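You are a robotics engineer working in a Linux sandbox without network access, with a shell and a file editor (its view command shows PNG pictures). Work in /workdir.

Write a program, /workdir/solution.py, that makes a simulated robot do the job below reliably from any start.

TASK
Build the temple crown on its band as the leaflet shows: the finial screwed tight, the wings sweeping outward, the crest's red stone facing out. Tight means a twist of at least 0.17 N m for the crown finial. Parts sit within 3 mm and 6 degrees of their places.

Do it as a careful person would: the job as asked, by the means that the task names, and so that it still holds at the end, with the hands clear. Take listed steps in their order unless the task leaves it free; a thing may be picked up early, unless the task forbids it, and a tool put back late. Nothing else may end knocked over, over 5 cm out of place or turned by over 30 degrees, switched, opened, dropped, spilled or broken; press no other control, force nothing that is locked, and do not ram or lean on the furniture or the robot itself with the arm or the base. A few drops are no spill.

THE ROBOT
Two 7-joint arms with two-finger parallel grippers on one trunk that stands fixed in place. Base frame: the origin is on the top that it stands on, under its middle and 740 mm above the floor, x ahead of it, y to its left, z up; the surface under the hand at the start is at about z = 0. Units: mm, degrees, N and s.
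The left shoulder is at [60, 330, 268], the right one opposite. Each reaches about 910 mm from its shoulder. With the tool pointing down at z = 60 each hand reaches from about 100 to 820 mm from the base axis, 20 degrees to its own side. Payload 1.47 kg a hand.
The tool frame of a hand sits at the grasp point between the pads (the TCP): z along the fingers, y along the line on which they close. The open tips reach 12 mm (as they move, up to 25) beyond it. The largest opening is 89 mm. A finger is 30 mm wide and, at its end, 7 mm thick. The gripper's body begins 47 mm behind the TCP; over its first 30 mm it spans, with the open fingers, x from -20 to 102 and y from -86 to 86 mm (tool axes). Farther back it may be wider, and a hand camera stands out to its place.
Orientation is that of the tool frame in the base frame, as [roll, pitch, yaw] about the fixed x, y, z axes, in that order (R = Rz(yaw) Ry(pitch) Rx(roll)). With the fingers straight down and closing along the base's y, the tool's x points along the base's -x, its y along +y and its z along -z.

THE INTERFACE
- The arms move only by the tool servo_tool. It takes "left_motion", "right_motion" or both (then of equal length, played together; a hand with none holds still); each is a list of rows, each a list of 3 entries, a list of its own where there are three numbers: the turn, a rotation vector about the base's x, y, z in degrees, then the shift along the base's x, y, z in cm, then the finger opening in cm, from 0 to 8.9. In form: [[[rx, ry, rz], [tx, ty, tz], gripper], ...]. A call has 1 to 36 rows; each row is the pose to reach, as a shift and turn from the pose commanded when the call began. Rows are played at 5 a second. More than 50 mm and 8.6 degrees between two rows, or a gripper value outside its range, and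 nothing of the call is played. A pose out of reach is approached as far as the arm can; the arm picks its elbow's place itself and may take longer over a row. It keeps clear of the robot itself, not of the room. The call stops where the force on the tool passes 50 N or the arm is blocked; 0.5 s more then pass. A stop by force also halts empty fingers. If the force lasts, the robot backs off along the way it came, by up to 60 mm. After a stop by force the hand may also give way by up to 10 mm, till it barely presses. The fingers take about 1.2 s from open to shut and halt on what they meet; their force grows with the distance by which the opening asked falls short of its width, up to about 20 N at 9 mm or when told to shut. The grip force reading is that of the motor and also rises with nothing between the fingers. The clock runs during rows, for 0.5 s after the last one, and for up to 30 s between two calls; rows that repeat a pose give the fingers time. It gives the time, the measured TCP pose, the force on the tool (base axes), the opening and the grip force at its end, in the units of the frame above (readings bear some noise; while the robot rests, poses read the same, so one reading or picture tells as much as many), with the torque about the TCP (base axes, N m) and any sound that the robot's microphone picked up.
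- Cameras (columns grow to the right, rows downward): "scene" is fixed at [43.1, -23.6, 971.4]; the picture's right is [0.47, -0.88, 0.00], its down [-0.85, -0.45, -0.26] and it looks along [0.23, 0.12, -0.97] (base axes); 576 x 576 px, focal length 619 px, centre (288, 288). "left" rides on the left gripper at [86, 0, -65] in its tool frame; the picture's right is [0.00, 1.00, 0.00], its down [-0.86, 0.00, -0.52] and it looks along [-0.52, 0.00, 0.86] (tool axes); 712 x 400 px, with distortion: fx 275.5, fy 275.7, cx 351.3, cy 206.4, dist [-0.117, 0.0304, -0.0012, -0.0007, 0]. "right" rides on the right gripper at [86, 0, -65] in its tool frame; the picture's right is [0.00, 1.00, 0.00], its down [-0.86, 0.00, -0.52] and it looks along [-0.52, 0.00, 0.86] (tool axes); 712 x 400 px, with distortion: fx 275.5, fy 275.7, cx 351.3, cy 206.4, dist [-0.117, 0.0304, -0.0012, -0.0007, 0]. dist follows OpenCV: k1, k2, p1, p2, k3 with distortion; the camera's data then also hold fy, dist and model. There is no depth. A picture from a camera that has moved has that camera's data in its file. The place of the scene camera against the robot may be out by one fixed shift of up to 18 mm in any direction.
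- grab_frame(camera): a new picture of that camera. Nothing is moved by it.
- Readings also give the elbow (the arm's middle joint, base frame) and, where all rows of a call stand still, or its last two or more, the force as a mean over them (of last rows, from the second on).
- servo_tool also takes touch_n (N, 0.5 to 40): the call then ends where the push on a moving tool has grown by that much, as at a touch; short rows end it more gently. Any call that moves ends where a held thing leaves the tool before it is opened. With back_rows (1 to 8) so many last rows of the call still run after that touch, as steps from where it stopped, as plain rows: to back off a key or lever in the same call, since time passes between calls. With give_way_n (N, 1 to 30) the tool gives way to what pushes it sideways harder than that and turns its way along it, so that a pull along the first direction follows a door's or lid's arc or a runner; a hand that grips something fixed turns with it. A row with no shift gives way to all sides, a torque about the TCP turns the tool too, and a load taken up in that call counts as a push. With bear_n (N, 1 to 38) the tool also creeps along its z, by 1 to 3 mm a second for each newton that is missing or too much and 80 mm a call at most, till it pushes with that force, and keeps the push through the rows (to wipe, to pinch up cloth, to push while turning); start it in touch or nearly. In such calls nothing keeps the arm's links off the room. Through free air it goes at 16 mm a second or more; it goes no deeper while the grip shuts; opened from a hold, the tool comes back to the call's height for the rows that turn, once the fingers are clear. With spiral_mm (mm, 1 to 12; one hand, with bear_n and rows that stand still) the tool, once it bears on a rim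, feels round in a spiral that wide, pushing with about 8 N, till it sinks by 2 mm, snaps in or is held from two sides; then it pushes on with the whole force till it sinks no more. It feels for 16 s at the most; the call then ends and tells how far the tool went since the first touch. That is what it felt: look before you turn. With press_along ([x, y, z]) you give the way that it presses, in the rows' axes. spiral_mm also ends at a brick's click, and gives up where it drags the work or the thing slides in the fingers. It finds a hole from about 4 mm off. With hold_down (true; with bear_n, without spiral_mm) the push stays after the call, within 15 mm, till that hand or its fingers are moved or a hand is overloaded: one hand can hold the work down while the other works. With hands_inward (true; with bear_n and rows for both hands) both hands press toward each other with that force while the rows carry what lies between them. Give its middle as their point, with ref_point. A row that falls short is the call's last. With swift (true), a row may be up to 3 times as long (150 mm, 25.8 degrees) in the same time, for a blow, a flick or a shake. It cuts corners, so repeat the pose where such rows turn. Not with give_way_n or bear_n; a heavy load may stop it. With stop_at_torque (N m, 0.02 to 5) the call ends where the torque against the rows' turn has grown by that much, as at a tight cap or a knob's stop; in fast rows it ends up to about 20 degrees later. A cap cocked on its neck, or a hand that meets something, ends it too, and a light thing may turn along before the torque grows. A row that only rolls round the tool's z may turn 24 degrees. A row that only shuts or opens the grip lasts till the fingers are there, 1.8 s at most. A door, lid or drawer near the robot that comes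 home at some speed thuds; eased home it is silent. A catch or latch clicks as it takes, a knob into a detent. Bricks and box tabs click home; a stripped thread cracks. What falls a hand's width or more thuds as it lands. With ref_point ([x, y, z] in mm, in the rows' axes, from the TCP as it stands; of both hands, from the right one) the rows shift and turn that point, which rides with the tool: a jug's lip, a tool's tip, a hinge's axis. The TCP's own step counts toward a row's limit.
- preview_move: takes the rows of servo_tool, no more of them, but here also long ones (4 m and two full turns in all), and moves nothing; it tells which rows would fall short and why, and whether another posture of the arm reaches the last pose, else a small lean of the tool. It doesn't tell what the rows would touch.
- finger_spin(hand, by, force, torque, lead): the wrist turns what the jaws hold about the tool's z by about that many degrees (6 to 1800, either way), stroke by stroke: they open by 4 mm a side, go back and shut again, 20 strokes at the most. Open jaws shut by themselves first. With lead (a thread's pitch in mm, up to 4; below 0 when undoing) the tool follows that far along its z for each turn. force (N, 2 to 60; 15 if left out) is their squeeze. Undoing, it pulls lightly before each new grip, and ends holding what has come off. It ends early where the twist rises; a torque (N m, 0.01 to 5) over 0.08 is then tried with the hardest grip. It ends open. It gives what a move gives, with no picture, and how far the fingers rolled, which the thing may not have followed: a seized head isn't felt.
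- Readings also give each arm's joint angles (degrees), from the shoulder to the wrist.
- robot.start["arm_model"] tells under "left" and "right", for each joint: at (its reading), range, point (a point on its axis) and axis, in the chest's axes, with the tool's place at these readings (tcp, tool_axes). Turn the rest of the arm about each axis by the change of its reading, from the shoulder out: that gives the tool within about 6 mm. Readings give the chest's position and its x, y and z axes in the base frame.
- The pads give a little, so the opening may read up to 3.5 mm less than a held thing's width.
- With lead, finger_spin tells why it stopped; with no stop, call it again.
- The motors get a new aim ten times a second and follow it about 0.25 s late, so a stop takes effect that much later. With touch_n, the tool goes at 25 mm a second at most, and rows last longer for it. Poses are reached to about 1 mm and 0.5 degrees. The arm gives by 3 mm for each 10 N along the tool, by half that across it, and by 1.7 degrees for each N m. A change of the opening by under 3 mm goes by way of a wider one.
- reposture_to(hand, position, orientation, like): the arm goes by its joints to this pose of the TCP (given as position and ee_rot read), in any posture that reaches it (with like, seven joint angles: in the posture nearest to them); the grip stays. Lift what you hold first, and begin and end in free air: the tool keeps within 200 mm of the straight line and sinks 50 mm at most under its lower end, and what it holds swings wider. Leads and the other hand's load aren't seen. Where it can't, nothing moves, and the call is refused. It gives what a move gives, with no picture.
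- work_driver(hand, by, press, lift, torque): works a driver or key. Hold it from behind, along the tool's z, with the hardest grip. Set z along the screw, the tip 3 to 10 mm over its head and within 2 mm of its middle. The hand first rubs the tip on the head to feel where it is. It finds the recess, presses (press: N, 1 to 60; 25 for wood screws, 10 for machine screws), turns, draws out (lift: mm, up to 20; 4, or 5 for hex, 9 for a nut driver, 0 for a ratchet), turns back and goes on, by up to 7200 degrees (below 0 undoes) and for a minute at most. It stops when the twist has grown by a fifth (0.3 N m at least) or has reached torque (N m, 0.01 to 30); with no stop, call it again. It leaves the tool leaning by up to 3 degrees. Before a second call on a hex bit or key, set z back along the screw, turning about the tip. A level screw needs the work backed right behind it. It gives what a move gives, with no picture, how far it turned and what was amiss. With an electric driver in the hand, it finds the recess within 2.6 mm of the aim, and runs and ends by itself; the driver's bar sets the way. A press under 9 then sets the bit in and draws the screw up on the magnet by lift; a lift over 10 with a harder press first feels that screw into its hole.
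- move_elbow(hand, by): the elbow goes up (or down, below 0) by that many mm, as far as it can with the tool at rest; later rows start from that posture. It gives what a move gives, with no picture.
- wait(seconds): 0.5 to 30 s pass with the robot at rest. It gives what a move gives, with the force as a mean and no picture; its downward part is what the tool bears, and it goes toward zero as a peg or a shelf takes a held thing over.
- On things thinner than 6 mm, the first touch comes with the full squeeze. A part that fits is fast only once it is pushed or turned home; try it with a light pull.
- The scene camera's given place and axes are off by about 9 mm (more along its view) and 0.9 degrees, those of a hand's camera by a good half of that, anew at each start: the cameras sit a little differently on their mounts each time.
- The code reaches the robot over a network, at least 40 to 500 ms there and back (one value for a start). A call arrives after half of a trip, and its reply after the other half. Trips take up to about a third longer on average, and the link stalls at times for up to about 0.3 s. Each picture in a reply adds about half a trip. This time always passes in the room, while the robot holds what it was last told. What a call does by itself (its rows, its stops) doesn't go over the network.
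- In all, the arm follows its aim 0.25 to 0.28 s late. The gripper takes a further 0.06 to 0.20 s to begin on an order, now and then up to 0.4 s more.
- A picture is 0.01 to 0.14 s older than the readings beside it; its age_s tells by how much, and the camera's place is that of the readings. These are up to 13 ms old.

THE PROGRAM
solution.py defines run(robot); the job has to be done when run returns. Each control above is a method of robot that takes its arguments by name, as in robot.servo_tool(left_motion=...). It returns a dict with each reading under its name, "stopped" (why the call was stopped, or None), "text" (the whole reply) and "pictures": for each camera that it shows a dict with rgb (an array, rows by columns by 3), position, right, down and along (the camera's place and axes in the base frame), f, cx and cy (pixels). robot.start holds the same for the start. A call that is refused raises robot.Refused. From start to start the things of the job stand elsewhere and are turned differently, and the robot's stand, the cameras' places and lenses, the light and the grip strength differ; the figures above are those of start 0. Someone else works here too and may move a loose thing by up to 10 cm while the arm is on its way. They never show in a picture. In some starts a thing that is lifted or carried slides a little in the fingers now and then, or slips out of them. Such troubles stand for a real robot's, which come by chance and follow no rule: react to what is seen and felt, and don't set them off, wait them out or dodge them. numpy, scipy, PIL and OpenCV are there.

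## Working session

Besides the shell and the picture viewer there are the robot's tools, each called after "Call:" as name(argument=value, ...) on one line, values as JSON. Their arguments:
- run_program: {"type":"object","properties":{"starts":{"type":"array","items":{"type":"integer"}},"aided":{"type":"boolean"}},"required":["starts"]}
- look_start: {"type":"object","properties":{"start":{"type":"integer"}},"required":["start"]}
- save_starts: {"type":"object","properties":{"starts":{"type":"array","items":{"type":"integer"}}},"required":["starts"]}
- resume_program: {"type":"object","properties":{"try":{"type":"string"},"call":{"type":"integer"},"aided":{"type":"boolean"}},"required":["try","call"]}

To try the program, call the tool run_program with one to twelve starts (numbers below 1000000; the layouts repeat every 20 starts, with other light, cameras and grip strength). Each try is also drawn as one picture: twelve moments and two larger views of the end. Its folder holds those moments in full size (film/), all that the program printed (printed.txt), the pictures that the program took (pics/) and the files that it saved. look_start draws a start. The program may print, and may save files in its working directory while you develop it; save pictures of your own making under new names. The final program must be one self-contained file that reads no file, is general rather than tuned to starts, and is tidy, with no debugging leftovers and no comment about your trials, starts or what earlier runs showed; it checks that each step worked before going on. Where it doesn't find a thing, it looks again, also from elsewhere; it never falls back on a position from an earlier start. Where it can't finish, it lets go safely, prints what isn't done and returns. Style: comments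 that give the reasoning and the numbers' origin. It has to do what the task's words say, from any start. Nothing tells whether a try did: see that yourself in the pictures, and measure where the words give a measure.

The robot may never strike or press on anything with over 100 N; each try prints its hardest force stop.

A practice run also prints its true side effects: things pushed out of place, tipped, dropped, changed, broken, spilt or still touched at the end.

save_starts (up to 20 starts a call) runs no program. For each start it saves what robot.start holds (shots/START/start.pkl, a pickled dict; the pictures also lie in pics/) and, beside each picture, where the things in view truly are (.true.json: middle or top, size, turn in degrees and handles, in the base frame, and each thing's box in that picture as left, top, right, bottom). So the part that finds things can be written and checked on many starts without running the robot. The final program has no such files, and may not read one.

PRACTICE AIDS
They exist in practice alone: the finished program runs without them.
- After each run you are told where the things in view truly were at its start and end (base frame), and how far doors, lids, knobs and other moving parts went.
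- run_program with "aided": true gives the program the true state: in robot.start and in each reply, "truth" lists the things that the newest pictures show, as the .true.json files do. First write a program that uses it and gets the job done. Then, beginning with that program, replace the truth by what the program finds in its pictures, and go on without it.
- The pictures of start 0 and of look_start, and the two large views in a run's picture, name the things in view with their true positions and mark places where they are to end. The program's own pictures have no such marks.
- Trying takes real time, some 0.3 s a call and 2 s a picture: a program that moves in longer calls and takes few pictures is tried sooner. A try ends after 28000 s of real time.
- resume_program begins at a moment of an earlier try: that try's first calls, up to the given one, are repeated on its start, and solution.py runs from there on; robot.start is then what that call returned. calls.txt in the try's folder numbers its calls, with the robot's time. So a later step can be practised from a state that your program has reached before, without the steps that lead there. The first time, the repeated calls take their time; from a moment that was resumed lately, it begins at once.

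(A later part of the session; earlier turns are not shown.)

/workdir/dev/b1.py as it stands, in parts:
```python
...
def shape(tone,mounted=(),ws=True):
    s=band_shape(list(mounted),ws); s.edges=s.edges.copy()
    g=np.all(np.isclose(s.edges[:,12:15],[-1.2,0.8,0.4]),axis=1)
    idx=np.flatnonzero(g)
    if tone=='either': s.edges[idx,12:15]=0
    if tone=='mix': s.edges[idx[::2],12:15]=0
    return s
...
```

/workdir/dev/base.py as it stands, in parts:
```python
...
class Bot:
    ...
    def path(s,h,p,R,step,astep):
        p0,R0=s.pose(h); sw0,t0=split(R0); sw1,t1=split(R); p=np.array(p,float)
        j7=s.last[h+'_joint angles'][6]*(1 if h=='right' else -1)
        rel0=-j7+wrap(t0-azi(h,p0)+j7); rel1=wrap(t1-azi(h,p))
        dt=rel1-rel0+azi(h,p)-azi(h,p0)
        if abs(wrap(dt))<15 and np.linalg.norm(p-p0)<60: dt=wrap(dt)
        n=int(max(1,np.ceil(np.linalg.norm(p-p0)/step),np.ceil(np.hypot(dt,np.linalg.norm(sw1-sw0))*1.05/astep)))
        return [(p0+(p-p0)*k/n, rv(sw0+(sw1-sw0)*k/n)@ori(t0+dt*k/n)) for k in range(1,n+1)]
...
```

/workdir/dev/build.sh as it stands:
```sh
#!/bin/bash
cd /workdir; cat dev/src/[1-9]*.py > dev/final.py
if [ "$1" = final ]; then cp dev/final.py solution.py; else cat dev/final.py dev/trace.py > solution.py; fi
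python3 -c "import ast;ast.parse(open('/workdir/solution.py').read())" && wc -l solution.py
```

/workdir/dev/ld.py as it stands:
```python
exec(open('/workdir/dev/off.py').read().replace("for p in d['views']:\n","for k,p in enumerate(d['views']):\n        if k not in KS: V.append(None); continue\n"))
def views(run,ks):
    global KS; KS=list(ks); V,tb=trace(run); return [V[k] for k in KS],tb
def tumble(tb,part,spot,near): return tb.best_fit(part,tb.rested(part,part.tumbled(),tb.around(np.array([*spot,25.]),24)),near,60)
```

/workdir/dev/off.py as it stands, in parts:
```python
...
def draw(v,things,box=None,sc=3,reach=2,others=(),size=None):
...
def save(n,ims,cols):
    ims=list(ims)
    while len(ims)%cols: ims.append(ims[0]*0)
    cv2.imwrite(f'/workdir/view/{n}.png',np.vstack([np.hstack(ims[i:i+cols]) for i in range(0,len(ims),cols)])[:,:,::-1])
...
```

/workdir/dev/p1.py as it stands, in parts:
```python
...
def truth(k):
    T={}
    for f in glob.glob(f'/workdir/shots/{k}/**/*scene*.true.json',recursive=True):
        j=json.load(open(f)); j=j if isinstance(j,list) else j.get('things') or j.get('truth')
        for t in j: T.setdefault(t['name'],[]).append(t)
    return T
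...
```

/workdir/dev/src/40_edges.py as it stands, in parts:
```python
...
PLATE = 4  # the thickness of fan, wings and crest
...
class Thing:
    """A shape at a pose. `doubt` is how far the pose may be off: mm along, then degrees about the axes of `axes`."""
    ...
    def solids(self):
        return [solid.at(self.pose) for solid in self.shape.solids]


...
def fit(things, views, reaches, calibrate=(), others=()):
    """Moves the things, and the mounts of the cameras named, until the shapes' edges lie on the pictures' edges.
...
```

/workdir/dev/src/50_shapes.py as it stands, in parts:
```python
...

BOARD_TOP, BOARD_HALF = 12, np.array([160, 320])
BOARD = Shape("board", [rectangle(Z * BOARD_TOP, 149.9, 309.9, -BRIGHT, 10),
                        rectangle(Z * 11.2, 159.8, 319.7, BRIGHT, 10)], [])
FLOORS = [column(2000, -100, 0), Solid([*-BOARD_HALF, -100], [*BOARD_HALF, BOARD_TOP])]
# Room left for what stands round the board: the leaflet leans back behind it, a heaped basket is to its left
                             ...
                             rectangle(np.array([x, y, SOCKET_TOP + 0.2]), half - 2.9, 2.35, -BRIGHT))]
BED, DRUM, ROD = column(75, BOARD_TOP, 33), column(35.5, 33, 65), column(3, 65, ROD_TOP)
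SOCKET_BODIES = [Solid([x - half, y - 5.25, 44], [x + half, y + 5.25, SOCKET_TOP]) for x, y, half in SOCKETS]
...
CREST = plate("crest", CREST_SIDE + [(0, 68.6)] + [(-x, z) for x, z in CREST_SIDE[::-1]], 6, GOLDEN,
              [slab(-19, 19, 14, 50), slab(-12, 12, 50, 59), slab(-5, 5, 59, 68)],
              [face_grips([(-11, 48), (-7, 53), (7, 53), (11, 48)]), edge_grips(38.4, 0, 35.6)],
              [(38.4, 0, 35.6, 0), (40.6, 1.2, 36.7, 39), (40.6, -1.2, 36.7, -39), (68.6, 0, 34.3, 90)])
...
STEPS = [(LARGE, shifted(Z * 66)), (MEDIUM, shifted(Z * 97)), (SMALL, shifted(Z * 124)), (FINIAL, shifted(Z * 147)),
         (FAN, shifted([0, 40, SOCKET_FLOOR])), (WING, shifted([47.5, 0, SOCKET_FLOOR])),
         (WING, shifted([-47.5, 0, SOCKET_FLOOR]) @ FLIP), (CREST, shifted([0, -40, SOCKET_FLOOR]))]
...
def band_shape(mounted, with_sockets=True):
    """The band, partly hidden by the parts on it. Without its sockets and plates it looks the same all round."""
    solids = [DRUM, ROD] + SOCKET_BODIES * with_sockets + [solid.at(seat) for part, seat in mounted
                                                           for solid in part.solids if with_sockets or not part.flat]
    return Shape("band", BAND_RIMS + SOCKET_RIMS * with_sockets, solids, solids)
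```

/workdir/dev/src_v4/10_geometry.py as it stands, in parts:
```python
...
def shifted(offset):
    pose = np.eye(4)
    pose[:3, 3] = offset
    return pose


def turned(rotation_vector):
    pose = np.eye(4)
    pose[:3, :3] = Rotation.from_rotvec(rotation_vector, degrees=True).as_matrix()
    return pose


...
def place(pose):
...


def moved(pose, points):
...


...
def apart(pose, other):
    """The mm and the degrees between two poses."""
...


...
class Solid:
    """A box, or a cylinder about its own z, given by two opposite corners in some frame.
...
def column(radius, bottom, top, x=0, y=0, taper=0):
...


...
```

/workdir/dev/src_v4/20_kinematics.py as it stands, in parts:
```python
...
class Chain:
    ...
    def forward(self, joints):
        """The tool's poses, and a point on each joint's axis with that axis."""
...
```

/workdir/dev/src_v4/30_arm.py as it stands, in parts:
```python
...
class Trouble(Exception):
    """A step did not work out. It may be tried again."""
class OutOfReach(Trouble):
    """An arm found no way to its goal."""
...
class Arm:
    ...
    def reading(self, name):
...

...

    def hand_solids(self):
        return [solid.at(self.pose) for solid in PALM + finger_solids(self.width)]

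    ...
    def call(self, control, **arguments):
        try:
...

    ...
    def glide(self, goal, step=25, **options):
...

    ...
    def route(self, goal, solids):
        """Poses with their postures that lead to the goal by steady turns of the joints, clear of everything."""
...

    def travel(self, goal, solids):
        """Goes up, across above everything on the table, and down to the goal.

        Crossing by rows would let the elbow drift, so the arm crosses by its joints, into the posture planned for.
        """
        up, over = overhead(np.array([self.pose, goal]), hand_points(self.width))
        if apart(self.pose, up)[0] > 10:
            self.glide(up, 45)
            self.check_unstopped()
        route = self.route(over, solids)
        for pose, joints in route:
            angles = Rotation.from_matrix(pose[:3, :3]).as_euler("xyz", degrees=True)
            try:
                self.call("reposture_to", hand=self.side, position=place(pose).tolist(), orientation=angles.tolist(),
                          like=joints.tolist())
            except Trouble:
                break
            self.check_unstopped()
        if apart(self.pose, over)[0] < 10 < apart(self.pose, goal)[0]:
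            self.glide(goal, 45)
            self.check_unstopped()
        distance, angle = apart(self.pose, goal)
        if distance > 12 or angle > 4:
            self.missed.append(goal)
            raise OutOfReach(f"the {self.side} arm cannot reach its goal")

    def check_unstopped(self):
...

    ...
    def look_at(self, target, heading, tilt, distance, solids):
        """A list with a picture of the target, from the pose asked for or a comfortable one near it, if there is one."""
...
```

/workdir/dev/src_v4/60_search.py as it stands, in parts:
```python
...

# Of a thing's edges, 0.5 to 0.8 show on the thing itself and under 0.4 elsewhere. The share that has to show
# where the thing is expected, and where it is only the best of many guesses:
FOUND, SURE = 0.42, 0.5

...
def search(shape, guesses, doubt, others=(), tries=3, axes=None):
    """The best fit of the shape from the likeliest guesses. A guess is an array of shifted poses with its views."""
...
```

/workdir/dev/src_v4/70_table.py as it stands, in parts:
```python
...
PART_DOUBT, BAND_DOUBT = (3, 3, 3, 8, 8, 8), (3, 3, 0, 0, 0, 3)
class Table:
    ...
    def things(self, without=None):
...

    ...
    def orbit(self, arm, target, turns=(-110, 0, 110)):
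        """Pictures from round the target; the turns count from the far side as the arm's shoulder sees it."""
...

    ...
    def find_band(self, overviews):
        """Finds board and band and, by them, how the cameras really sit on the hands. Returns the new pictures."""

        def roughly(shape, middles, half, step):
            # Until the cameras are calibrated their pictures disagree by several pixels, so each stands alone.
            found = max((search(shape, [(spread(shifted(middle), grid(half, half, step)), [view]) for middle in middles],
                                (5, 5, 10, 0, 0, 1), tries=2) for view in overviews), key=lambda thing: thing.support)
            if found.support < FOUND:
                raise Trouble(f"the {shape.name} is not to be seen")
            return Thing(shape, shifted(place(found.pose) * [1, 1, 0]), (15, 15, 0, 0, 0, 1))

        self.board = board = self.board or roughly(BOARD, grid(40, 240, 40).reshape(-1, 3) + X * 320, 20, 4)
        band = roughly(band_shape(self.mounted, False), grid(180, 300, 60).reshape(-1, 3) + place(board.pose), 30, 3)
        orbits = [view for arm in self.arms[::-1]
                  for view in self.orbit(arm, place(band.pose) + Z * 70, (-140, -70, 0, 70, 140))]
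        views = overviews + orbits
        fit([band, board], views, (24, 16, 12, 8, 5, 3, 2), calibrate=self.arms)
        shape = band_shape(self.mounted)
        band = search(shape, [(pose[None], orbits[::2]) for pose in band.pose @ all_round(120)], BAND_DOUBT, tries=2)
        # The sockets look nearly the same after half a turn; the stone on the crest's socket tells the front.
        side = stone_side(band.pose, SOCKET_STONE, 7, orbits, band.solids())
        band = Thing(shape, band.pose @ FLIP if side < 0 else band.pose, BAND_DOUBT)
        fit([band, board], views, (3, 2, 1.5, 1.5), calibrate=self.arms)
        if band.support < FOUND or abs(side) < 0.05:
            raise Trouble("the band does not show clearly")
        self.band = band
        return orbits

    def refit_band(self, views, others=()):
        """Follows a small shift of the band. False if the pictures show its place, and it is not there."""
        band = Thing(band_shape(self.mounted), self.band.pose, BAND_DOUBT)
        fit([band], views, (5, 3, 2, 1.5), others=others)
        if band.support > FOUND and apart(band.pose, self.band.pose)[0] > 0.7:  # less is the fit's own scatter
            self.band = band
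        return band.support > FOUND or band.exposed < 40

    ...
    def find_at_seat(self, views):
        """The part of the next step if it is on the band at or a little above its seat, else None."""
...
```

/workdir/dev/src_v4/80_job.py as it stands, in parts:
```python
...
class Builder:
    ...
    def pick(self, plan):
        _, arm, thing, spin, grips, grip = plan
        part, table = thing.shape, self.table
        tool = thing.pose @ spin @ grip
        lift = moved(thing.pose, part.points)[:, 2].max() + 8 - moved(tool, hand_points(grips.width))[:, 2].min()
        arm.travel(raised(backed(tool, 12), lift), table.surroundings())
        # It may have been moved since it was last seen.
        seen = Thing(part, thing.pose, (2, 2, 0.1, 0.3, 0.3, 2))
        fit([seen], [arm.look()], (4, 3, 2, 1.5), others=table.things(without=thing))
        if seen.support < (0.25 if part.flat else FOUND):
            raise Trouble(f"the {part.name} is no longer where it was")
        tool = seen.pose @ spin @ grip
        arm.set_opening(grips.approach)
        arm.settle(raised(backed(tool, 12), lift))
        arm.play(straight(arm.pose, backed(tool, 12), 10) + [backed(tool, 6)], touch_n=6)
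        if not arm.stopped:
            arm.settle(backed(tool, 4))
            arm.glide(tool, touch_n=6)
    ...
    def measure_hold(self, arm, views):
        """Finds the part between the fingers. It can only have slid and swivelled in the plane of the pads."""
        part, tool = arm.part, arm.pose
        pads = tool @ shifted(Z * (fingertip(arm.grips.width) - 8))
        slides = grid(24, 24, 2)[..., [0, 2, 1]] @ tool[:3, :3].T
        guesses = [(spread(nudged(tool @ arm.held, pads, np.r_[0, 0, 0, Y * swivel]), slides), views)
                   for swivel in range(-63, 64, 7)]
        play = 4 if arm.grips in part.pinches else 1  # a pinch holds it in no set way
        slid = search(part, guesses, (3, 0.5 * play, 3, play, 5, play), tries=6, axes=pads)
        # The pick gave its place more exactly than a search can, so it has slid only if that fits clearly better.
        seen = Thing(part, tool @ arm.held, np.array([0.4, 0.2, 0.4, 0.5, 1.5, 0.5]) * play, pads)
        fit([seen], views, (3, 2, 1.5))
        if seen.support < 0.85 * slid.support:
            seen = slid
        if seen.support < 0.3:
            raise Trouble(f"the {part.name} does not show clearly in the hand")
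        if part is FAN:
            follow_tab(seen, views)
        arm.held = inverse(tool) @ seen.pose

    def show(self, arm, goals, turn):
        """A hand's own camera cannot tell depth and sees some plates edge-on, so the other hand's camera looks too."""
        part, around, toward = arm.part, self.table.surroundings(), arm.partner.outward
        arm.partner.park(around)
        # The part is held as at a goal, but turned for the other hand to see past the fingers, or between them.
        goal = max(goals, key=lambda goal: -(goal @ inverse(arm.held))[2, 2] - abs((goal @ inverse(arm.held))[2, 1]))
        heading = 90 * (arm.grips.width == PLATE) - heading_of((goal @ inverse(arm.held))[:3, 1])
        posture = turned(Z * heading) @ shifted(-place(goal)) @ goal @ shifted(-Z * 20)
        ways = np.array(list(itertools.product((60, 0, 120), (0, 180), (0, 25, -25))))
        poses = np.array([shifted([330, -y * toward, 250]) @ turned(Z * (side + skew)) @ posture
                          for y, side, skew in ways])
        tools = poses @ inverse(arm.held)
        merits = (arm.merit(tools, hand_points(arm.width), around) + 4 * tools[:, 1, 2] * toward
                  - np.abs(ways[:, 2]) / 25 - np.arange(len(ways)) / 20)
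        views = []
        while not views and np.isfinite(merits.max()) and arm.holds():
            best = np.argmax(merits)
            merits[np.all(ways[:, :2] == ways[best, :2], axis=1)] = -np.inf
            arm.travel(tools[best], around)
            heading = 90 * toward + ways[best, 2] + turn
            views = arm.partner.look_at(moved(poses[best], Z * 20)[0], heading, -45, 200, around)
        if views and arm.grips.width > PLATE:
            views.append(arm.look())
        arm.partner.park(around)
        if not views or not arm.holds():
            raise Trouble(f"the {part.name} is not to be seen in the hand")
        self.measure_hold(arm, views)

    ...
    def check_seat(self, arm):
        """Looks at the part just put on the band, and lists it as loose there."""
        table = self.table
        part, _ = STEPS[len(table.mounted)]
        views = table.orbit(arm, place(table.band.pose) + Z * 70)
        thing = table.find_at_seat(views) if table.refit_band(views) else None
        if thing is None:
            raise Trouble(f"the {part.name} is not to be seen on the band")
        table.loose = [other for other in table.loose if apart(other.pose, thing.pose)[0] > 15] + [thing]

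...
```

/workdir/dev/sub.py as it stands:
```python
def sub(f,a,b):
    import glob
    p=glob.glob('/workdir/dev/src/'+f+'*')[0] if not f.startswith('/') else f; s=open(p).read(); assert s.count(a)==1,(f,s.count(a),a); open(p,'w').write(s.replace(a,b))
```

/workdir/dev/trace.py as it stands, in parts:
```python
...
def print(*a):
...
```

```bash
cd /workdir; cat > /tmp/ed.py <<'E'
exec(open('/workdir/dev/sub.py').read())
sub('30','''        route = self.route(over, solids)
        for pose, joints in route:
            angles = Rotation.from_matrix(pose[:3, :3]).as_euler("xyz", degrees=True)
            try:
                self.call("reposture_to", hand=self.side, position=place(pose).tolist(), orientation=angles.tolist(),
                          like=joints.tolist())
            except Trouble:
                break
            self.check_unstopped()
''','''        for pose, joints in self.route(over, solids):
            self.swing_to(pose, joints)
''')
sub('30','''    def travel(self, goal, solids):
        """Goes up, across above everything on the table, and down to the goal.

        Crossing by rows would let the elbow drift, so the arm crosses by its joints, into the posture planned for.
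        """
''','''    def swing_to(self, pose, joints):
        """Rows let the elbow drift, so the arm goes by its joints; by rows on the same path only if that is refused."""
        angles = Rotation.from_matrix(pose[:3, :3]).as_euler("xyz", degrees=True)
        try:
            self.call("reposture_to", hand=self.side, position=place(pose).tolist(), orientation=angles.tolist(),
                      like=joints.tolist())
        except Trouble:
            for stage in [*self.chain.forward(np.linspace(self.reading("joint angles"), joints, 7))[0][1:-1], pose]:
                self.glide(stage, 45)
                self.check_unstopped()
                self.check_reached(stage, 40, 15)
        self.check_unstopped()

    def travel(self, goal, solids):
        """Goes up, across above everything on the table, and down to the goal."""
''')
sub('30','''        for pose, joints in self.route(over, solids):
            self.swing_to(pose, joints)
        if apart(self.pose, over)[0] < 10 < apart(self.pose, goal)[0]:
            self.glide(goal, 45)
            self.check_unstopped()
        distance, angle = apart(self.pose, goal)
        if distance > 12 or angle > 4:
            self.missed.append(goal)
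            raise OutOfReach(f"the {self.side} arm cannot reach its goal")
''','''        for pose, joints in self.route(over, solids):
            if not self.swing_to(pose, joints):
                break
        if apart(self.pose, over)[0] < 10 < apart(self.pose, goal)[0]:
            self.glide(goal, 45)
            self.check_unstopped()
        distance, angle = apart(self.pose, goal)
        if distance > 12 or angle > 4:
            self.missed.append(goal)
            raise OutOfReach(f"the {self.side} arm cannot reach its goal")
''')
sub('30','''                self.check_unstopped()
                self.check_reached(stage, 40, 15)
        self.check_unstopped()
''','''                if self.stopped or apart(self.pose, stage)[0] > 30:
                    break
        self.check_unstopped()
        return apart(self.pose, pose)[0] < 30
''')
sub('30','''        """Rows let the elbow drift, so the arm goes by its joints; by rows on the same path only if that is refused."""
''','''        """Goes by its joints, since rows let the elbow drift; if that is refused, by rows along the same path.

        Returns whether it got there.
        """
''')
sub('60','''# Of a thing's edges, 0.5 to 0.8 show on the thing itself and under 0.4 elsewhere. The share that has to show
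# where the thing is expected, and where it is only the best of many guesses:
FOUND, SURE = 0.42, 0.5''','''# Of a thing's edges, 0.5 to 0.8 show on the thing itself; under 0.2 at any one wrong pose, and up to 0.4 at the
# best of many. The share that has to show where the thing is known to be, where it should be, and anywhere:
FAINT, FOUND, SURE = 0.27, 0.42, 0.5''')
sub('70','''        if band.support < FOUND or abs(side) < 0.05:''','''        if band.support < FAINT or abs(side) < 0.05:''')
sub('70','''        if band.support > FOUND and apart(band.pose, self.band.pose)[0] > 0.7:  # less is the fit's own scatter
            self.band = band
        return band.support > FOUND or band.exposed < 40''','''        if band.support > FAINT and apart(band.pose, self.band.pose)[0] > 0.7:  # less is the fit's own scatter
            self.band = band
        return band.support > FAINT or band.exposed < 40''')
sub('70','''            if found.support < FOUND:
                raise Trouble(f"the {shape.name} is not to be seen")''','''            if found.support < FAINT:
                raise Trouble(f"the {shape.name} is not to be seen")''')
sub('80','if seen.support < (0.25 if part.flat else FOUND):','if seen.support < FAINT:')
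sub('80','if seen.support < 0.3:','if seen.support < FAINT:')
sub('80','''        part, _ = STEPS[len(table.mounted)]
        views = table.orbit(arm, place(table.band.pose) + Z * 70)
        thing = table.find_at_seat(views) if table.refit_band(views) else None
''','''        part, seat = STEPS[len(table.mounted)]
        views = table.orbit(arm, place(table.band.pose) + Z * 70)
        band_seen = table.refit_band(views, Thing(part, table.band.pose @ seat).solids())
        thing = table.find_at_seat(views) if band_seen else None
''')
sub('80','''        play = 4 if arm.grips in part.pinches else 1  # a pinch holds it in no set way
        slid = search(part, guesses, (3, 0.5 * play, 3, play, 5, play), tries=6, axes=pads)
''','''        play = 4 if arm.grips in part.pinches or arm.holds_edges() else 1  # these hold it in no set way
        slid = search(part, guesses, (3, 0.5 * play, 3, play, 5, play), tries=6, axes=pads)
        fit([slid], views, (3, 2, 1.5))
''')
sub('80','''            heading = 90 * toward + ways[best, 2] + turn
            views = arm.partner.look_at(moved(poses[best], Z * 20)[0], heading, -45, 200, around)
''','''            target, heading = moved(poses[best], Z * 20)[0], 90 * toward + ways[best, 2] + turn
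            # A plate that is held by its edges swivels out of its own plane, which shows only from the side.
            views = [view for aside in ((-35, 35) if arm.holds_edges() else (0,))
                     for view in arm.partner.look_at(target, heading + aside, -45, 200, around)]
''')
sub('30','''    def hand_solids(self):''','''    def holds_edges(self):
        return self.part.flat and self.grips.width > PLATE

    def hand_solids(self):''')
sub('50','''FLOORS = [column(2000, -100, 0), Solid([*-BOARD_HALF, -100], [*BOARD_HALF, BOARD_TOP])]''','''FLOORS = [column(2000, -100, 0), Solid([*-BOARD_HALF, -100], [*BOARD_HALF, BOARD_TOP])]''')
sub('50','''BOARD_TOP, BOARD_HALF = 12, np.array([160, 320])''','''BOARD_TOP, BOARD_HALF = 12, np.array([162, 322])  # with 2 mm to spare at the sides, as for the band's bed''')
sub('50','column(75, BOARD_TOP, 33)','column(77, BOARD_TOP, 33)')
E
python3 /tmp/ed.py; grep -n 'BED\|BOARD_HALF\|FLOORS\|floors()' dev/src/*; (timeout 500 python3 dev/p1.py 0 > /tmp/p0.txt 2>&1 &  timeout 500 python3 dev/p1.py 1 > /tmp/p1.txt 2>&1; wait); cat /tmp/p0.txt /tmp/p1.txt | cut -c1-220
```

```text
dev/src/50_shapes.py:4:BOARD_TOP, BOARD_HALF = 12, np.array([162, 322])  # with 2 mm to spare at the sides, as for the band's bed
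dev/src/50_shapes.py:7:FLOORS = [column(2000, -100, 0), Solid([*-BOARD_HALF, -100], [*BOARD_HALF, BOARD_TOP])]
dev/src/50_shapes.py:24:BED, DRUM, ROD = column(77, BOARD_TOP, 33), column(35.5, 33, 65), column(3, 65, ROD_TOP)
dev/src/70_table.py:22:        return [solid.at(self.board.pose) for solid in FLOORS] + [BED.at(self.band.pose)]
dev/src/70_table.py:140:        for solid in (self.floors() + [HOLDER.at(pose) for _, pose in self.holders]
dev/src/70_table.py:259:        room = clearance(spots[:, None], self.solids() + [BED.at(self.band.pose)], far=120.0)
dev/src/80_job.py:38:        spins, solids, floors = thing.shape.spins, self.table.solids(without=thing), self.table.floors()
dev/src/80_job.py:156:        merits = arm.merit(tools, hand_points(arm.width), table.solids(), table.floors(), slack=2.5)
 0  | r w58 t+40 20 2s | l w46 t-50 15 1s | NONE small tier | l w24 t+0 24 2s | l w82 t+0 23 4s | r w4 t-10 22 4s | r w4 t+50 20 1s | r w4 t-30 19 3s
 2  | l w58 t+40 20 2s | r w46 t-30 17 2s | l w33 t-30 20 1s | r w24 t+0 24 1s | r w82 t+0 23 3s | r w4 t+50 20 5s | r w4 t+0 19 4s | r w4 t-30 16 2s
 4  | l w58 t+40 18 1s | l w46 t+0 23 2s | l w33 t+0 23 2s | r w24 t+0 24 2s | r w4 t-20 20 2s | r w4 t+0 19 4s | r w4 t+50 20 1s | r w4 t+30 17 2s
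 6  | r w58 t+40 19 2s | r w46 t+0 21 1s | r w33 t+0 23 2s | r w24 t-15 22 2s | r w82 t+0 23 3s | r w4 t+40 21 6s | r w4 t+50 20 3s | r w4 t-40 18 2s
 8  | l w58 t+40 20 4s | r w46 t+0 22 2s | l w33 t+0 23 1s | l w24 t+0 24 2s | r w82 t+0 22 2s | r w4 t-10 21 5s | r w4 t+0 17 3s | r w4 t-30 17 2s
10  | r w58 t-40 19 2s | r w46 t+0 23 3s | l w33 t+0 23 1s | r w24 t+0 24 2s | l w82 t+0 23 2s | r w4 t-10 22 5s | r w4 t+0 19 2s | r w4 t-30 19 2s
12  | l w58 t+40 20 2s | l w46 t-15 21 1s | l w33 t+0 23 2s | l w24 t+0 24 1s | r w4 t-20 20 2s | r w4 t-30 20 3s | r w4 t+0 18 2s | r w4 t+30 16 2s
14  | l w58 t+40 18 2s | l w46 t+0 23 2s | l w33 t+0 21 2s | r w24 t+0 23 2s | r w82 t+0 23 2s | r w4 t+40 21 4s | r w4 t+0 19 2s | NONE crest
16  | l w58 t+40 20 2s | l w46 t+0 23 2s | l w33 t+0 23 1s | r w24 t+0 24 2s | r w82 t+0 23 3s | r w4 t+40 20 3s | r w4 t+50 20 2s | r w4 t-40 18 2s
18  | r w58 t+40 20 2s | r w46 t+0 23 2s | l w33 t+0 22 2s | r w24 t-15 21 1s | l w82 t+0 23 3s | r w4 t-10 22 7s | r w4 t+0 19 1s | r w4 t-30 19 2s
 1  | l w58 t-40 19 3s | l w46 t+0 23 1s | r w33 t-15 20 2s | l w24 t-15 23 1s | r w82 t+0 23 3s | r w4 t+40 19 4s | r w4 t-40 19 1s | r w4 t-40 18 3s
 3  | r w58 t+40 20 2s | r w46 t-15 20 1s | r w33 t+0 23 2s | l w24 t+0 24 2s | l w82 t+0 23 3s | r w4 t-10 22 4s | r w4 t+50 20 3s | r w4 t-30 19 2s
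 5  | l w58 t+40 20 3s | r w46 t+15 20 2s | r w33 t+0 23 1s | r w24 t+0 23 2s | r w82 t+0 23 3s | r w4 t-30 20 4s | r w4 t+0 18 2s | NONE crest
 7  | l w58 t+40 20 2s | r w46 t+0 22 2s | l w33 t+0 23 2s | l w24 t-30 19 2s | r w82 t+0 23 3s | r w4 t+0 19 5s | r w4 t-30 20 2s | r w4 t-40 18 2s
 9  | l w58 t+40 20 3s | r w46 t-15 21 1s | l w33 t+0 23 2s | r w24 t+0 23 3s | r w82 t+0 23 3s | r w4 t-10 21 6s | r w4 t+0 17 2s | r w4 t-30 19 2s
11  | l w58 t+40 20 2s | r w46 t-15 20 1s | r w33 t-15 20 1s | l w24 t-30 22 1s | r w82 t+0 23 2s | r w4 t+0 15 4s | r w4 t-30 20 2s | NONE crest
13  | l w58 t+40 20 2s | l w46 t+0 23 2s | r w33 t-15 20 1s | l w24 t+50 17 1s | r w82 t+0 23 2s | r w4 t-10 21 4s | r w4 t+0 17 2s | r w4 t+30 16 2s
15  | l w58 t+40 20 2s | l w46 t+0 22 1s | l w33 t-30 18 1s | r w24 t+0 24 1s | r w4 t+20 20 2s | r w4 t+40 18 4s | r w4 t-40 19 2s | NONE crest
17  | l w58 t+40 20 2s | r w46 t-15 20 1s | r w33 t-30 20 1s | r w24 t+0 24 1s | r w82 t+0 23 2s | r w4 t-20 21 3s | r w4 t-40 19 3s | r w4 t+40 12 1s
19  | l w58 t-40 20 2s | r w46 t+0 23 2s | r w33 t+0 22 1s | r w24 t+0 24 2s | r w82 t+0 22 2s | r w4 t+40 21 5s | r w4 t+50 20 3s | r w4 t-40 14 2s
```

```bash
cd /workdir; dev/build.sh
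```

```text
1769 solution.py
```

Call:
run_program(starts=[16,1,4,5], aided=true)

```text
start 16: the program ran to its end; ended at 1257 s after 653 calls; force stops 0; side effects: none; picture: runs/029_start16/film.png
truly, at the start (base frame, mm): bedded crown band middle [382.0, -89.0, 85.0], turned 80.0 degrees; large crown tier middle [163.0, -74.0, 28.0], turned -96.0 degrees; medium crown tier middle [274.0, 41.0, 26.0], turned -99.0 degrees; small crown tier middle [426.0, 201.0, 24.0], turned -7.0 degrees; round crown fan middle [355.0, -250.0, 60.0], turned -90.0 degrees; leaf crest middle [195.0, -250.0, 48.0], turned -90.0 degrees; crown wing middle [275.0, -205.0, 46.0], turned -90.0 degrees; crown wing middle [275.0, -305.0, 46.0], turned -90.0 degrees; crown finial middle [244.0, 188.0, 33.0], turned -157.0 degrees; crown leaflet middle [611.0, -21.0, 133.0], turned -89.0 degrees; folded blue t-shirt middle [345.0, -536.0, 29.0], turned -90.0 degrees; folded blue t-shirt middle [359.0, -534.0, 9.0], turned -91.0 degrees; red work board middle [320.0, -50.0, 13.0], turned -90.0 degrees; yellow polishing cloth middle [541.0, 341.0, 20.0]; washing basket middle [385.0, 394.0, 30.0], turned -90.0 degrees; blue work t-shirt middle [299.0, 390.0, 50.0]
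truly, at the end (base frame, mm): bedded crown band middle [382.0, -89.0, 85.0], turned 80.0 degrees; large crown tier middle [382.0, -89.0, 81.0], turned -115.0 degrees; medium crown tier middle [382.0, -90.0, 110.0], turned -11.0 degrees; small crown tier middle [382.0, -90.0, 135.0], turned 115.0 degrees; round crown fan middle [342.0, -82.0, 94.0], turned 80.0 degrees; leaf crest middle [422.0, -96.0, 82.0], turned 80.0 degrees; crown wing middle [373.0, -141.0, 80.0], turned -100.0 degrees; crown wing middle [391.0, -37.0, 80.0], turned 81.0 degrees; crown finial middle [382.0, -89.0, 168.0], turned -112.0 degrees; folded blue t-shirt middle [345.0, -536.0, 29.0], turned -90.0 degrees; folded blue t-shirt middle [359.0, -534.0, 9.0], turned -91.0 degrees
truly, parts that move: red gift box inner wall turns from 90 (shut) to 0 (open) degrees: -0 at the start, -0 to -0 on the way, -0 at the end; red gift box wall top turns from 90 (shut) to 0 (open) degrees: -0 at the start, -0 to -0 on the way, -0 at the end
The crown is built.

start 1: the program ran to its end; ended at 1241 s after 696 calls; force stops 0; side effects: none; picture: runs/029_start1/film.png
truly, at the start (base frame, mm): bedded crown band middle [245.0, -37.0, 85.0], turned -80.0 degrees; large crown tier middle [164.0, 199.0, 28.0], turned -70.0 degrees; medium crown tier middle [451.0, -14.0, 26.0], turned -57.0 degrees; small crown tier middle [192.0, -179.0, 24.0], turned -120.0 degrees; round crown fan middle [355.0, -250.0, 60.0], turned -90.0 degrees; leaf crest middle [195.0, -250.0, 48.0], turned -90.0 degrees; crown wing middle [275.0, -205.0, 46.0], turned -90.0 degrees; crown wing middle [275.0, -305.0, 46.0], turned -90.0 degrees; crown finial middle [430.0, 226.0, 33.0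], turned -70.0 degrees; crown leaflet middle [623.0, 41.0, 133.0], turned -90.0 degrees; red work board middle [320.0, -50.0, 13.0], turned -90.0 degrees; folded blue t-shirt middle [346.0, -536.0, 29.0], turned -89.0 degrees; folded blue t-shirt middle [359.0, -534.0, 9.0], turned -91.0 degrees; blue work t-shirt middle [299.0, 391.0, 50.0]; yellow polishing cloth middle [541.0, 341.0, 20.0]
truly, at the end (base frame, mm): bedded crown band middle [245.0, -37.0, 85.0], turned -80.0 degrees; large crown tier middle [246.0, -37.0, 81.0], turned -12.0 degrees; medium crown tier middle [245.0, -37.0, 110.0], turned -53.0 degrees; small crown tier middle [246.0, -37.0, 135.0], turned 160.0 degrees; round crown fan middle [281.0, -30.0, 94.0], turned -80.0 degrees; leaf crest middle [205.0, -44.0, 82.0], turned -80.0 degrees; crown wing middle [236.0, 15.0, 80.0], turned 100.0 degrees; crown wing middle [254.0, -89.0, 80.0], turned -80.0 degrees; crown finial middle [245.0, -37.0, 168.0], turned -85.0 degrees; folded blue t-shirt middle [346.0, -536.0, 29.0], turned -89.0 degrees; folded blue t-shirt middle [359.0, -534.0, 9.0], turned -91.0 degrees
truly, parts that move: red gift box inner wall turns from 90 (shut) to 0 (open) degrees: -0 at the start, -0 to -0 on the way, -0 at the end; red gift box wall top turns from 90 (shut) to 0 (open) degrees: -0 at the start, -0 to -0 on the way, -0 at the end
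Trouble: the right arm was stopped on its way: stopped in row 2 (right hand): the held thing left the tool; the commanded pose is now the measured one
The crown is built.

start 4: the program ran to its end; ended at 1328 s after 666 calls; force stops 0; side effects: none; picture: runs/029_start4/film.png
truly, at the start (base frame, mm): bedded crown band middle [198.0, -62.0, 85.0], turned 123.0 degrees; large crown tier middle [130.0, 145.0, 16.0], turned 55.0 degrees; medium crown tier middle [394.0, -16.0, 26.0], turned -17.0 degrees; small crown tier middle [417.0, 132.0, 24.0], turned -150.0 degrees; round crown fan middle [355.0, -250.0, 60.0], turned -90.0 degrees; leaf crest middle [195.0, -250.0, 48.0], turned -90.0 degrees; crown wing middle [275.0, -205.0, 46.0], turned -90.0 degrees; crown wing middle [275.0, -305.0, 46.0], turned -90.0 degrees; crown finial middle [253.0, 182.0, 33.0], turned -147.0 degrees; crown leaflet middle [606.0, -92.0, 133.0], turned -93.0 degrees; red work board middle [320.0, -50.0, 13.0], turned -90.0 degrees; folded blue t-shirt middle [346.0, -536.0, 29.0], turned -89.0 degrees; folded blue t-shirt middle [359.0, -534.0, 9.0], turned -91.0 degrees; yellow polishing cloth middle [541.0, 341.0, 20.0]
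truly, at the end (base frame, mm): bedded crown band middle [198.0, -62.0, 85.0], turned 122.0 degrees; large crown tier middle [199.0, -62.0, 81.0], turned 45.0 degrees; medium crown tier middle [197.0, -62.0, 110.0], turned -137.0 degrees; small crown tier middle [198.0, -61.0, 135.0], turned 144.0 degrees; round crown fan middle [164.0, -83.0, 94.0], turned -57.0 degrees; leaf crest middle [232.0, -41.0, 82.0], turned 122.0 degrees; crown wing middle [170.0, -17.0, 80.0], turned 121.0 degrees; crown wing middle [227.0, -106.0, 80.0], turned -58.0 degrees; crown finial middle [198.0, -62.0, 168.0], turned 114.0 degrees; wooden cloth tray middle [355.0, 595.0, 10.0], turned 0.0 degrees; folded blue t-shirt middle [346.0, -536.0, 29.0], turned -89.0 degrees; folded blue t-shirt middle [359.0, -534.0, 9.0], turned -91.0 degrees; round gilt casket middle [435.0, 940.0, 10.0], turned -90.0 degrees; red gift box inner wall middle [375.0, 1032.0, 2.0], turned to -0.0 degrees (shut 90.0, open 0.0)
truly, parts that move: red gift box inner wall turns from 90 (shut) to 0 (open) degrees: -0 at the start, -0 to -0 on the way, -0 at the end; red gift box wall top turns from 90 (shut) to 0 (open) degrees: -0 at the start, -0 to -0 on the way, -0 at the end
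The crown is built.

start 5: the program ran to its end; ended at 2569 s after 1505 calls; force stops 0; side effects: none; picture: runs/029_start5/film.png
truly, at the start (base frame, mm): bedded crown band middle [246.0, -83.0, 85.0], turned 14.0 degrees; large crown tier middle [371.0, 109.0, 28.0], turned 168.0 degrees; medium crown tier middle [147.0, 90.0, 21.0], turned -22.0 degrees; small crown tier middle [363.0, 215.0, 24.0], turned -86.0 degrees; round crown fan middle [355.0, -250.0, 60.0], turned -90.0 degrees; leaf crest middle [195.0, -250.0, 48.0], turned -90.0 degrees; crown wing middle [275.0, -205.0, 46.0], turned -90.0 degrees; crown wing middle [275.0, -305.0, 46.0], turned -90.0 degrees; crown finial middle [191.0, 157.0, 33.0], turned -82.0 degrees; crown leaflet middle [598.0, -15.0, 133.0], turned -90.0 degrees; red work board middle [320.0, -50.0, 13.0], turned -90.0 degrees; folded blue t-shirt middle [346.0, -536.0, 29.0], turned -89.0 degrees; folded blue t-shirt middle [359.0, -534.0, 9.0], turned -91.0 degrees; blue work t-shirt middle [299.0, 391.0, 50.0]; yellow polishing cloth middle [541.0, 341.0, 20.0]; washing basket middle [385.0, 394.0, 30.0], turned -90.0 degrees
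truly, at the end (base frame, mm): bedded crown band middle [246.0, -83.0, 85.0], turned 14.0 degrees; large crown tier middle [247.0, -83.0, 81.0], turned 80.0 degrees; medium crown tier middle [247.0, -83.0, 110.0], turned 83.0 degrees; small crown tier middle [247.0, -83.0, 135.0], turned -97.0 degrees; round crown fan middle [236.0, -44.0, 94.0], turned 14.0 degrees; leaf crest middle [342.0, -99.0, 14.0], turned 133.0 degrees; crown wing middle [196.0, -96.0, 80.0], turned -166.0 degrees; crown wing middle [297.0, -71.0, 80.0], turned 14.0 degrees; crown finial middle [246.0, -83.0, 168.0], turned 165.0 degrees; folded blue t-shirt middle [346.0, -536.0, 29.0], turned -89.0 degrees; folded blue t-shirt middle [359.0, -534.0, 9.0], turned -91.0 degrees
truly, parts that move: red gift box inner wall turns from 90 (shut) to 0 (open) degrees: -0 at the start, -0 to -0 on the way, -0 at the end; red gift box wall top turns from 90 (shut) to 0 (open) degrees: -0 at the start, -0 to -0 on the way, -0 at the end; red gift box left front ear turns from 90 (shut) to 0 (open) degrees: -0 at the start, -0 to -0 on the way, -0 at the end
Trouble: the wing did not come up with the hand
Trouble: the crest had to be put down for a new grip
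Trouble: the right arm was stopped on its way: stopped (right hand): the held thing left the tool; the commanded pose is now the measured one
Trouble: the crest had to be put down for a new grip
Trouble: the right arm was stopped on its way: stopped in row 1 (right hand): the held thing left the tool; the commanded pose is now the measured one
Trouble: the crest is not to be seen
Trouble: the crest is not to be seen
DEV CAP
```

```bash
cd /workdir; V='xxxx' W=250 dev/lg 029_start5 | awk '$1>=700' | grep -v 'PRINT\|find_parts\|at seat None\|route 2\|no view\|hover\|picked\|touch_n\|refit True' | tail -70
```

```text
711  1198  102   at seat ('wing [195.7 -95.9  78.2] tilt 1 yaw -166 sup 0.90 | err [-0.3  0.1 -1.8] true tilt 0 yaw -166.0', 'off', array([-0.4,  0.4, -0.9]))
715  1206  104 PLAN none crest
715  1206  114 PLAN crest right 21.8 w38 grip [ 0.   9.  46.4] z [-0.0, -0.64, -0.77] x [0.0, 0.77, -0.64] tool [ 204.  -249.8   59.2] heading 0 [ 16.  -5.  -0. 158.  11.  67.   8.]
752  1269  116   held views [85, 86, 87] w 38.8 kept sup 0.57 foot moved [-0.8 -1.6 -0.4] turn [ 1.5 -0.8 -2.8] crest [329.6 -60.1 273.7] tilt 3 yaw -179 sup 0.69 | err [-0.4 -0.1 -0.3] true tilt 4 yaw 180.0
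759  1280  116   inserted off [-0.3 -0.3  0.5] F [-0.4  0.1  0.5] [  6.   6.   0. 144.   2.  70.   6.]
761  1283  116 TROUBLE in step the crest had to be put down for a new grip
816  1364  122   found crest [ 274.9 -299.4   47.3] tilt 1 yaw -90 sup 0.79 | err [-0.1 -0.4 -0.7] true tilt 0 yaw -91.0
820  1375  124 PLAN crest right 17.0 w4 grip [14.3  0.  65.6] z [-0.5, -0.0, -0.87] x [0.87, 0.0, -0.5] tool [ 275.1 -313.7   78.9] heading -91 [-16. -28.  -4. 172.  34.  52.  46.]
841  1406  124     reposture_to right {} [319.4 -64.7 295.3] w 0.0 F [-1.0, 0.1, -0.4] | heard: thud / stopped (right hand): the held thing left the tool; the commanded pose is now the measured one
841  1406  124 TROUBLE in travel the right arm was stopped on its way: stopped (right hand): the held thing left the tool; the commanded pose is now the measured one
900  1496  131   changed spots [[420.0, -179.0], [291.0, -315.0], [337.0, 191.0]]
901  1496  131   changed spots [[285.0, -120.0], [420.0, -179.0], [387.0, -275.0], [271.0, 187.0]]
920  1521  143   tumbled [111, 112, 113, 114] crest [ 424.7 -183.4   14.3] tilt 91 yaw 38 sup 0.63 | err [-0.3  0.6  0.3] true tilt 90 yaw 38.0
920  1521  143   found crest [ 424.7 -183.4   14. ] tilt 90 yaw 38 sup 0.63 | err [-0.3  0.6  0. ] true tilt 90 yaw 38.0
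924  1538  144 PLAN none crest
924  1538  156 PLAN none crest
924  1538  181 PLAN crest right 18.3 w38 grip [ 0.  24.6 31.7] z [-0.0, -0.97, -0.26] x [0.0, 0.26, -0.97] tool [ 423.3 -181.5   38.6] heading 128 [  15.   10.    2.  140.   23.   38. -130.]
953  1605  182     route 0 left [408.7  52.3 313.3] [220.7   3.1 322.6] [  8.   2.   5. 112.  50.  92.  58.] [  66.  -48.   10.  155.  -34.   44. -116.]
953  1605  182 TROUBLE in travel the left arm cannot reach its goal
957  1612  183   held views [116, 117] w 38.8 kept sup 0.78 foot moved [-0.3 -0.1  0.1] turn [ 0.1  2.1 -0.3] crest [330.1 -74.3 256.2] tilt 92 yaw 0 sup 0.79 | err [ 0.1 -0.3  0.2] true tilt 91 yaw 0.0
962  1624  183 TROUBLE in step the crest had to be put down for a new grip
1022  1716  190   changed spots [[236.0, 132.0], [287.0, 196.0], [420.0, -179.0], [502.0, 201.0]]
1023  1716  190   changed spots [[285.0, -120.0], [279.0, 180.0], [387.0, -275.0], [210.0, -263.0]]
1043  1743  202   tumbled [129, 130, 131, 132] crest [238.6 132.6  14.7] tilt 88 yaw -0 sup 0.76 | err [-0.4  0.6  0.7] true tilt 90 yaw 0.0
1043  1743  202   found crest [238.6 132.6  14. ] tilt 90 yaw -0 sup 0.76 | err [-0.4  0.6  0. ] true tilt 90 yaw 0.0
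1047  1760  203 PLAN none crest
1047  1760  214 PLAN crest right 15.5 w38 grip [-0.  25.8 36.1] z [0.0, -0.87, -0.5] x [0.0, -0.5, 0.87] tool [238.6 130.5  39.8] heading -90 [ 71.  18.   3. 133.  93.   7.  72.]
1072  1810  214     servo_tool right {} [329.  -87.2 265.9] w 0.1 F [-0.2, -0.1, -0.1] | stopped in row 1 (right hand): the held thing left the tool; the commanded pose is now the measured one
1072  1810  214 TROUBLE in travel the right arm was stopped on its way: stopped in row 1 (right hand): the held thing left the tool; the commanded pose is now the measured one
1132  1902  221   changed spots [[323.0, 192.0], [349.0, -87.0], [236.0, 132.0]]
1133  1902  221   changed spots [[290.0, -117.0], [299.0, 189.0], [387.0, -275.0], [210.0, -263.0]]
1153  1928  232   tumbled [145, 146, 147, 148] crest [308.1 217.9  34.4] tilt 77 yaw -147 sup 0.04 | err [-34.9 316.9  20.4] true tilt 90 yaw 133.0
1175  1969  243   tumbled [149, 150, 151, 152] crest [ 346.6 -101.6   22.1] tilt 75 yaw -39 sup 0.32 | err [ 3.6 -2.6  8.1] true tilt 90 yaw 133.0
1198  2012  254   tumbled [153, 154, 155, 156] crest [210.7 158.5  37.9] tilt 52 yaw -40 sup 0.06 | err [-131.3  257.5   23.9] true tilt 90 yaw 133.0
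1221  2055  268   tumbled [157, 158, 159, 160] crest [ 315.6 -127.2   58.3] tilt 52 yaw 39 sup 0.25 | err [-26.4 -28.2  44.3] true tilt 90 yaw 133.0
1244  2100  279   tumbled [161, 162, 163, 164] crest [273.4 212.1  40.1] tilt 38 yaw 116 sup 0.04 | err [-68.6 311.1  26.1] true tilt 90 yaw 133.0
1265  2140  290   tumbled [165, 166, 167, 168] crest [ 367.9 -251.6   42.7] tilt 128 yaw -116 sup 0.21 | err [  25.9 -152.6   28.7] true tilt 90 yaw 133.0
1283  2175  301   tumbled [169, 170, 171] crest [ 184.6 -236.7   40. ] tilt 39 yaw 95 sup 0.37 | err [-157.4 -137.7   26. ] true tilt 90 yaw 133.0
1302  2210  312   tumbled [172, 173, 174, 175] crest [ 247.5 -379.1   29.5] tilt 91 yaw -99 sup 0.28 | err [ -94.5 -280.1   15.5] true tilt 90 yaw 133.0
1304  2224  312 TROUBLE in step the crest is not to be seen
1361  2304  318   changed spots [[313.0, 193.0], [348.0, -87.0], [236.0, 132.0]]
1362  2304  319   changed spots [[291.0, -116.0], [295.0, 190.0], [386.0, -275.0], [210.0, -263.0]]
1382  2329  329   tumbled [187, 188, 189, 190] crest [293.4 213.4  41. ] tilt 42 yaw 119 sup 0.04 | err [-48.6 312.4  27. ] true tilt 90 yaw 133.0
1404  2371  340   tumbled [191, 192, 193, 194] crest [ 345.  -107.    30.3] tilt 121 yaw -75 sup 0.29 | err [ 3.  -8.  16.3] true tilt 90 yaw 133.0
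1427  2413  351   tumbled [195, 196, 197, 198] crest [215.9 130.   39.9] tilt 30 yaw 5 sup 0.05 | err [-126.1  229.    25.9] true tilt 90 yaw 133.0
1450  2456  364   tumbled [199, 200, 201, 202] crest [314.6 -98.7  46.5] tilt 118 yaw 84 sup 0.20 | err [-27.4   0.3  32.5] true tilt 90 yaw 133.0
1470  2496  375   tumbled [203, 204, 205, 206] crest [ 362.2 -256.7   41.7] tilt 127 yaw -156 sup 0.21 | err [  20.2 -157.7   27.7] true tilt 90 yaw 133.0
1502  2552  387   tumbled [209, 210, 211, 212] crest [ 478.6 -130.5   33.4] tilt 110 yaw 90 sup 0.30 | err [136.6 -31.5  19.4] true tilt 90 yaw 133.0
1505  2569  387 TROUBLE in step the crest is not to be seen
1505  2569  387 END
```

```bash
cd /workdir; cat > dev/c1.py <<'E'
exec(open('/workdir/dev/ld.py').read())
V,tb=views('029_start5',[149,150,151,152,191,192,193,194]); tr=V[0].truth['leaf crest'][0]; print(tr)
tb.mounted=STEPS[:7]; tb.band.shape=band_shape(tb.mounted)
best=None
for s in (1,-1):
  for yaw in (133,133+180):
    pose=shifted(tr['centre'])@turned(Z*yaw)@turned(X*90*s)@shifted(-CREST.middle)
    t=Thing(CREST,pose,PART_DOUBT); fit([t],V[:4],(4,3,2,1.5),others=tb.things()); print(s,yaw,t.support,t.exposed,t.middle)
    if best is None or t.support>best.support: best=t
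save('c1',[draw(v,[best],(best.middle,70),size=400,others=tb.things()) for v in V],4)
E
python3 dev/c1.py
```

```text
{'name': 'leaf crest', 'centre': [343.0, -99.0, 14.0], 'size': [39.0, 4.0, 69.0], 'yaw': 133.0, 'tilt': 90, 'foot_top_z': [12.0, 16.0]}
1 133 0.4457605993839789 286 [342.68 -98.82  14.44]
1 313 0.6737741846083114 286 [342.94 -98.37  14.15]
-1 133 0.6710733249045104 286 [342.92 -98.41  14.11]
-1 313 0.44341832997828 286 [342.64 -98.95  14.22]
```

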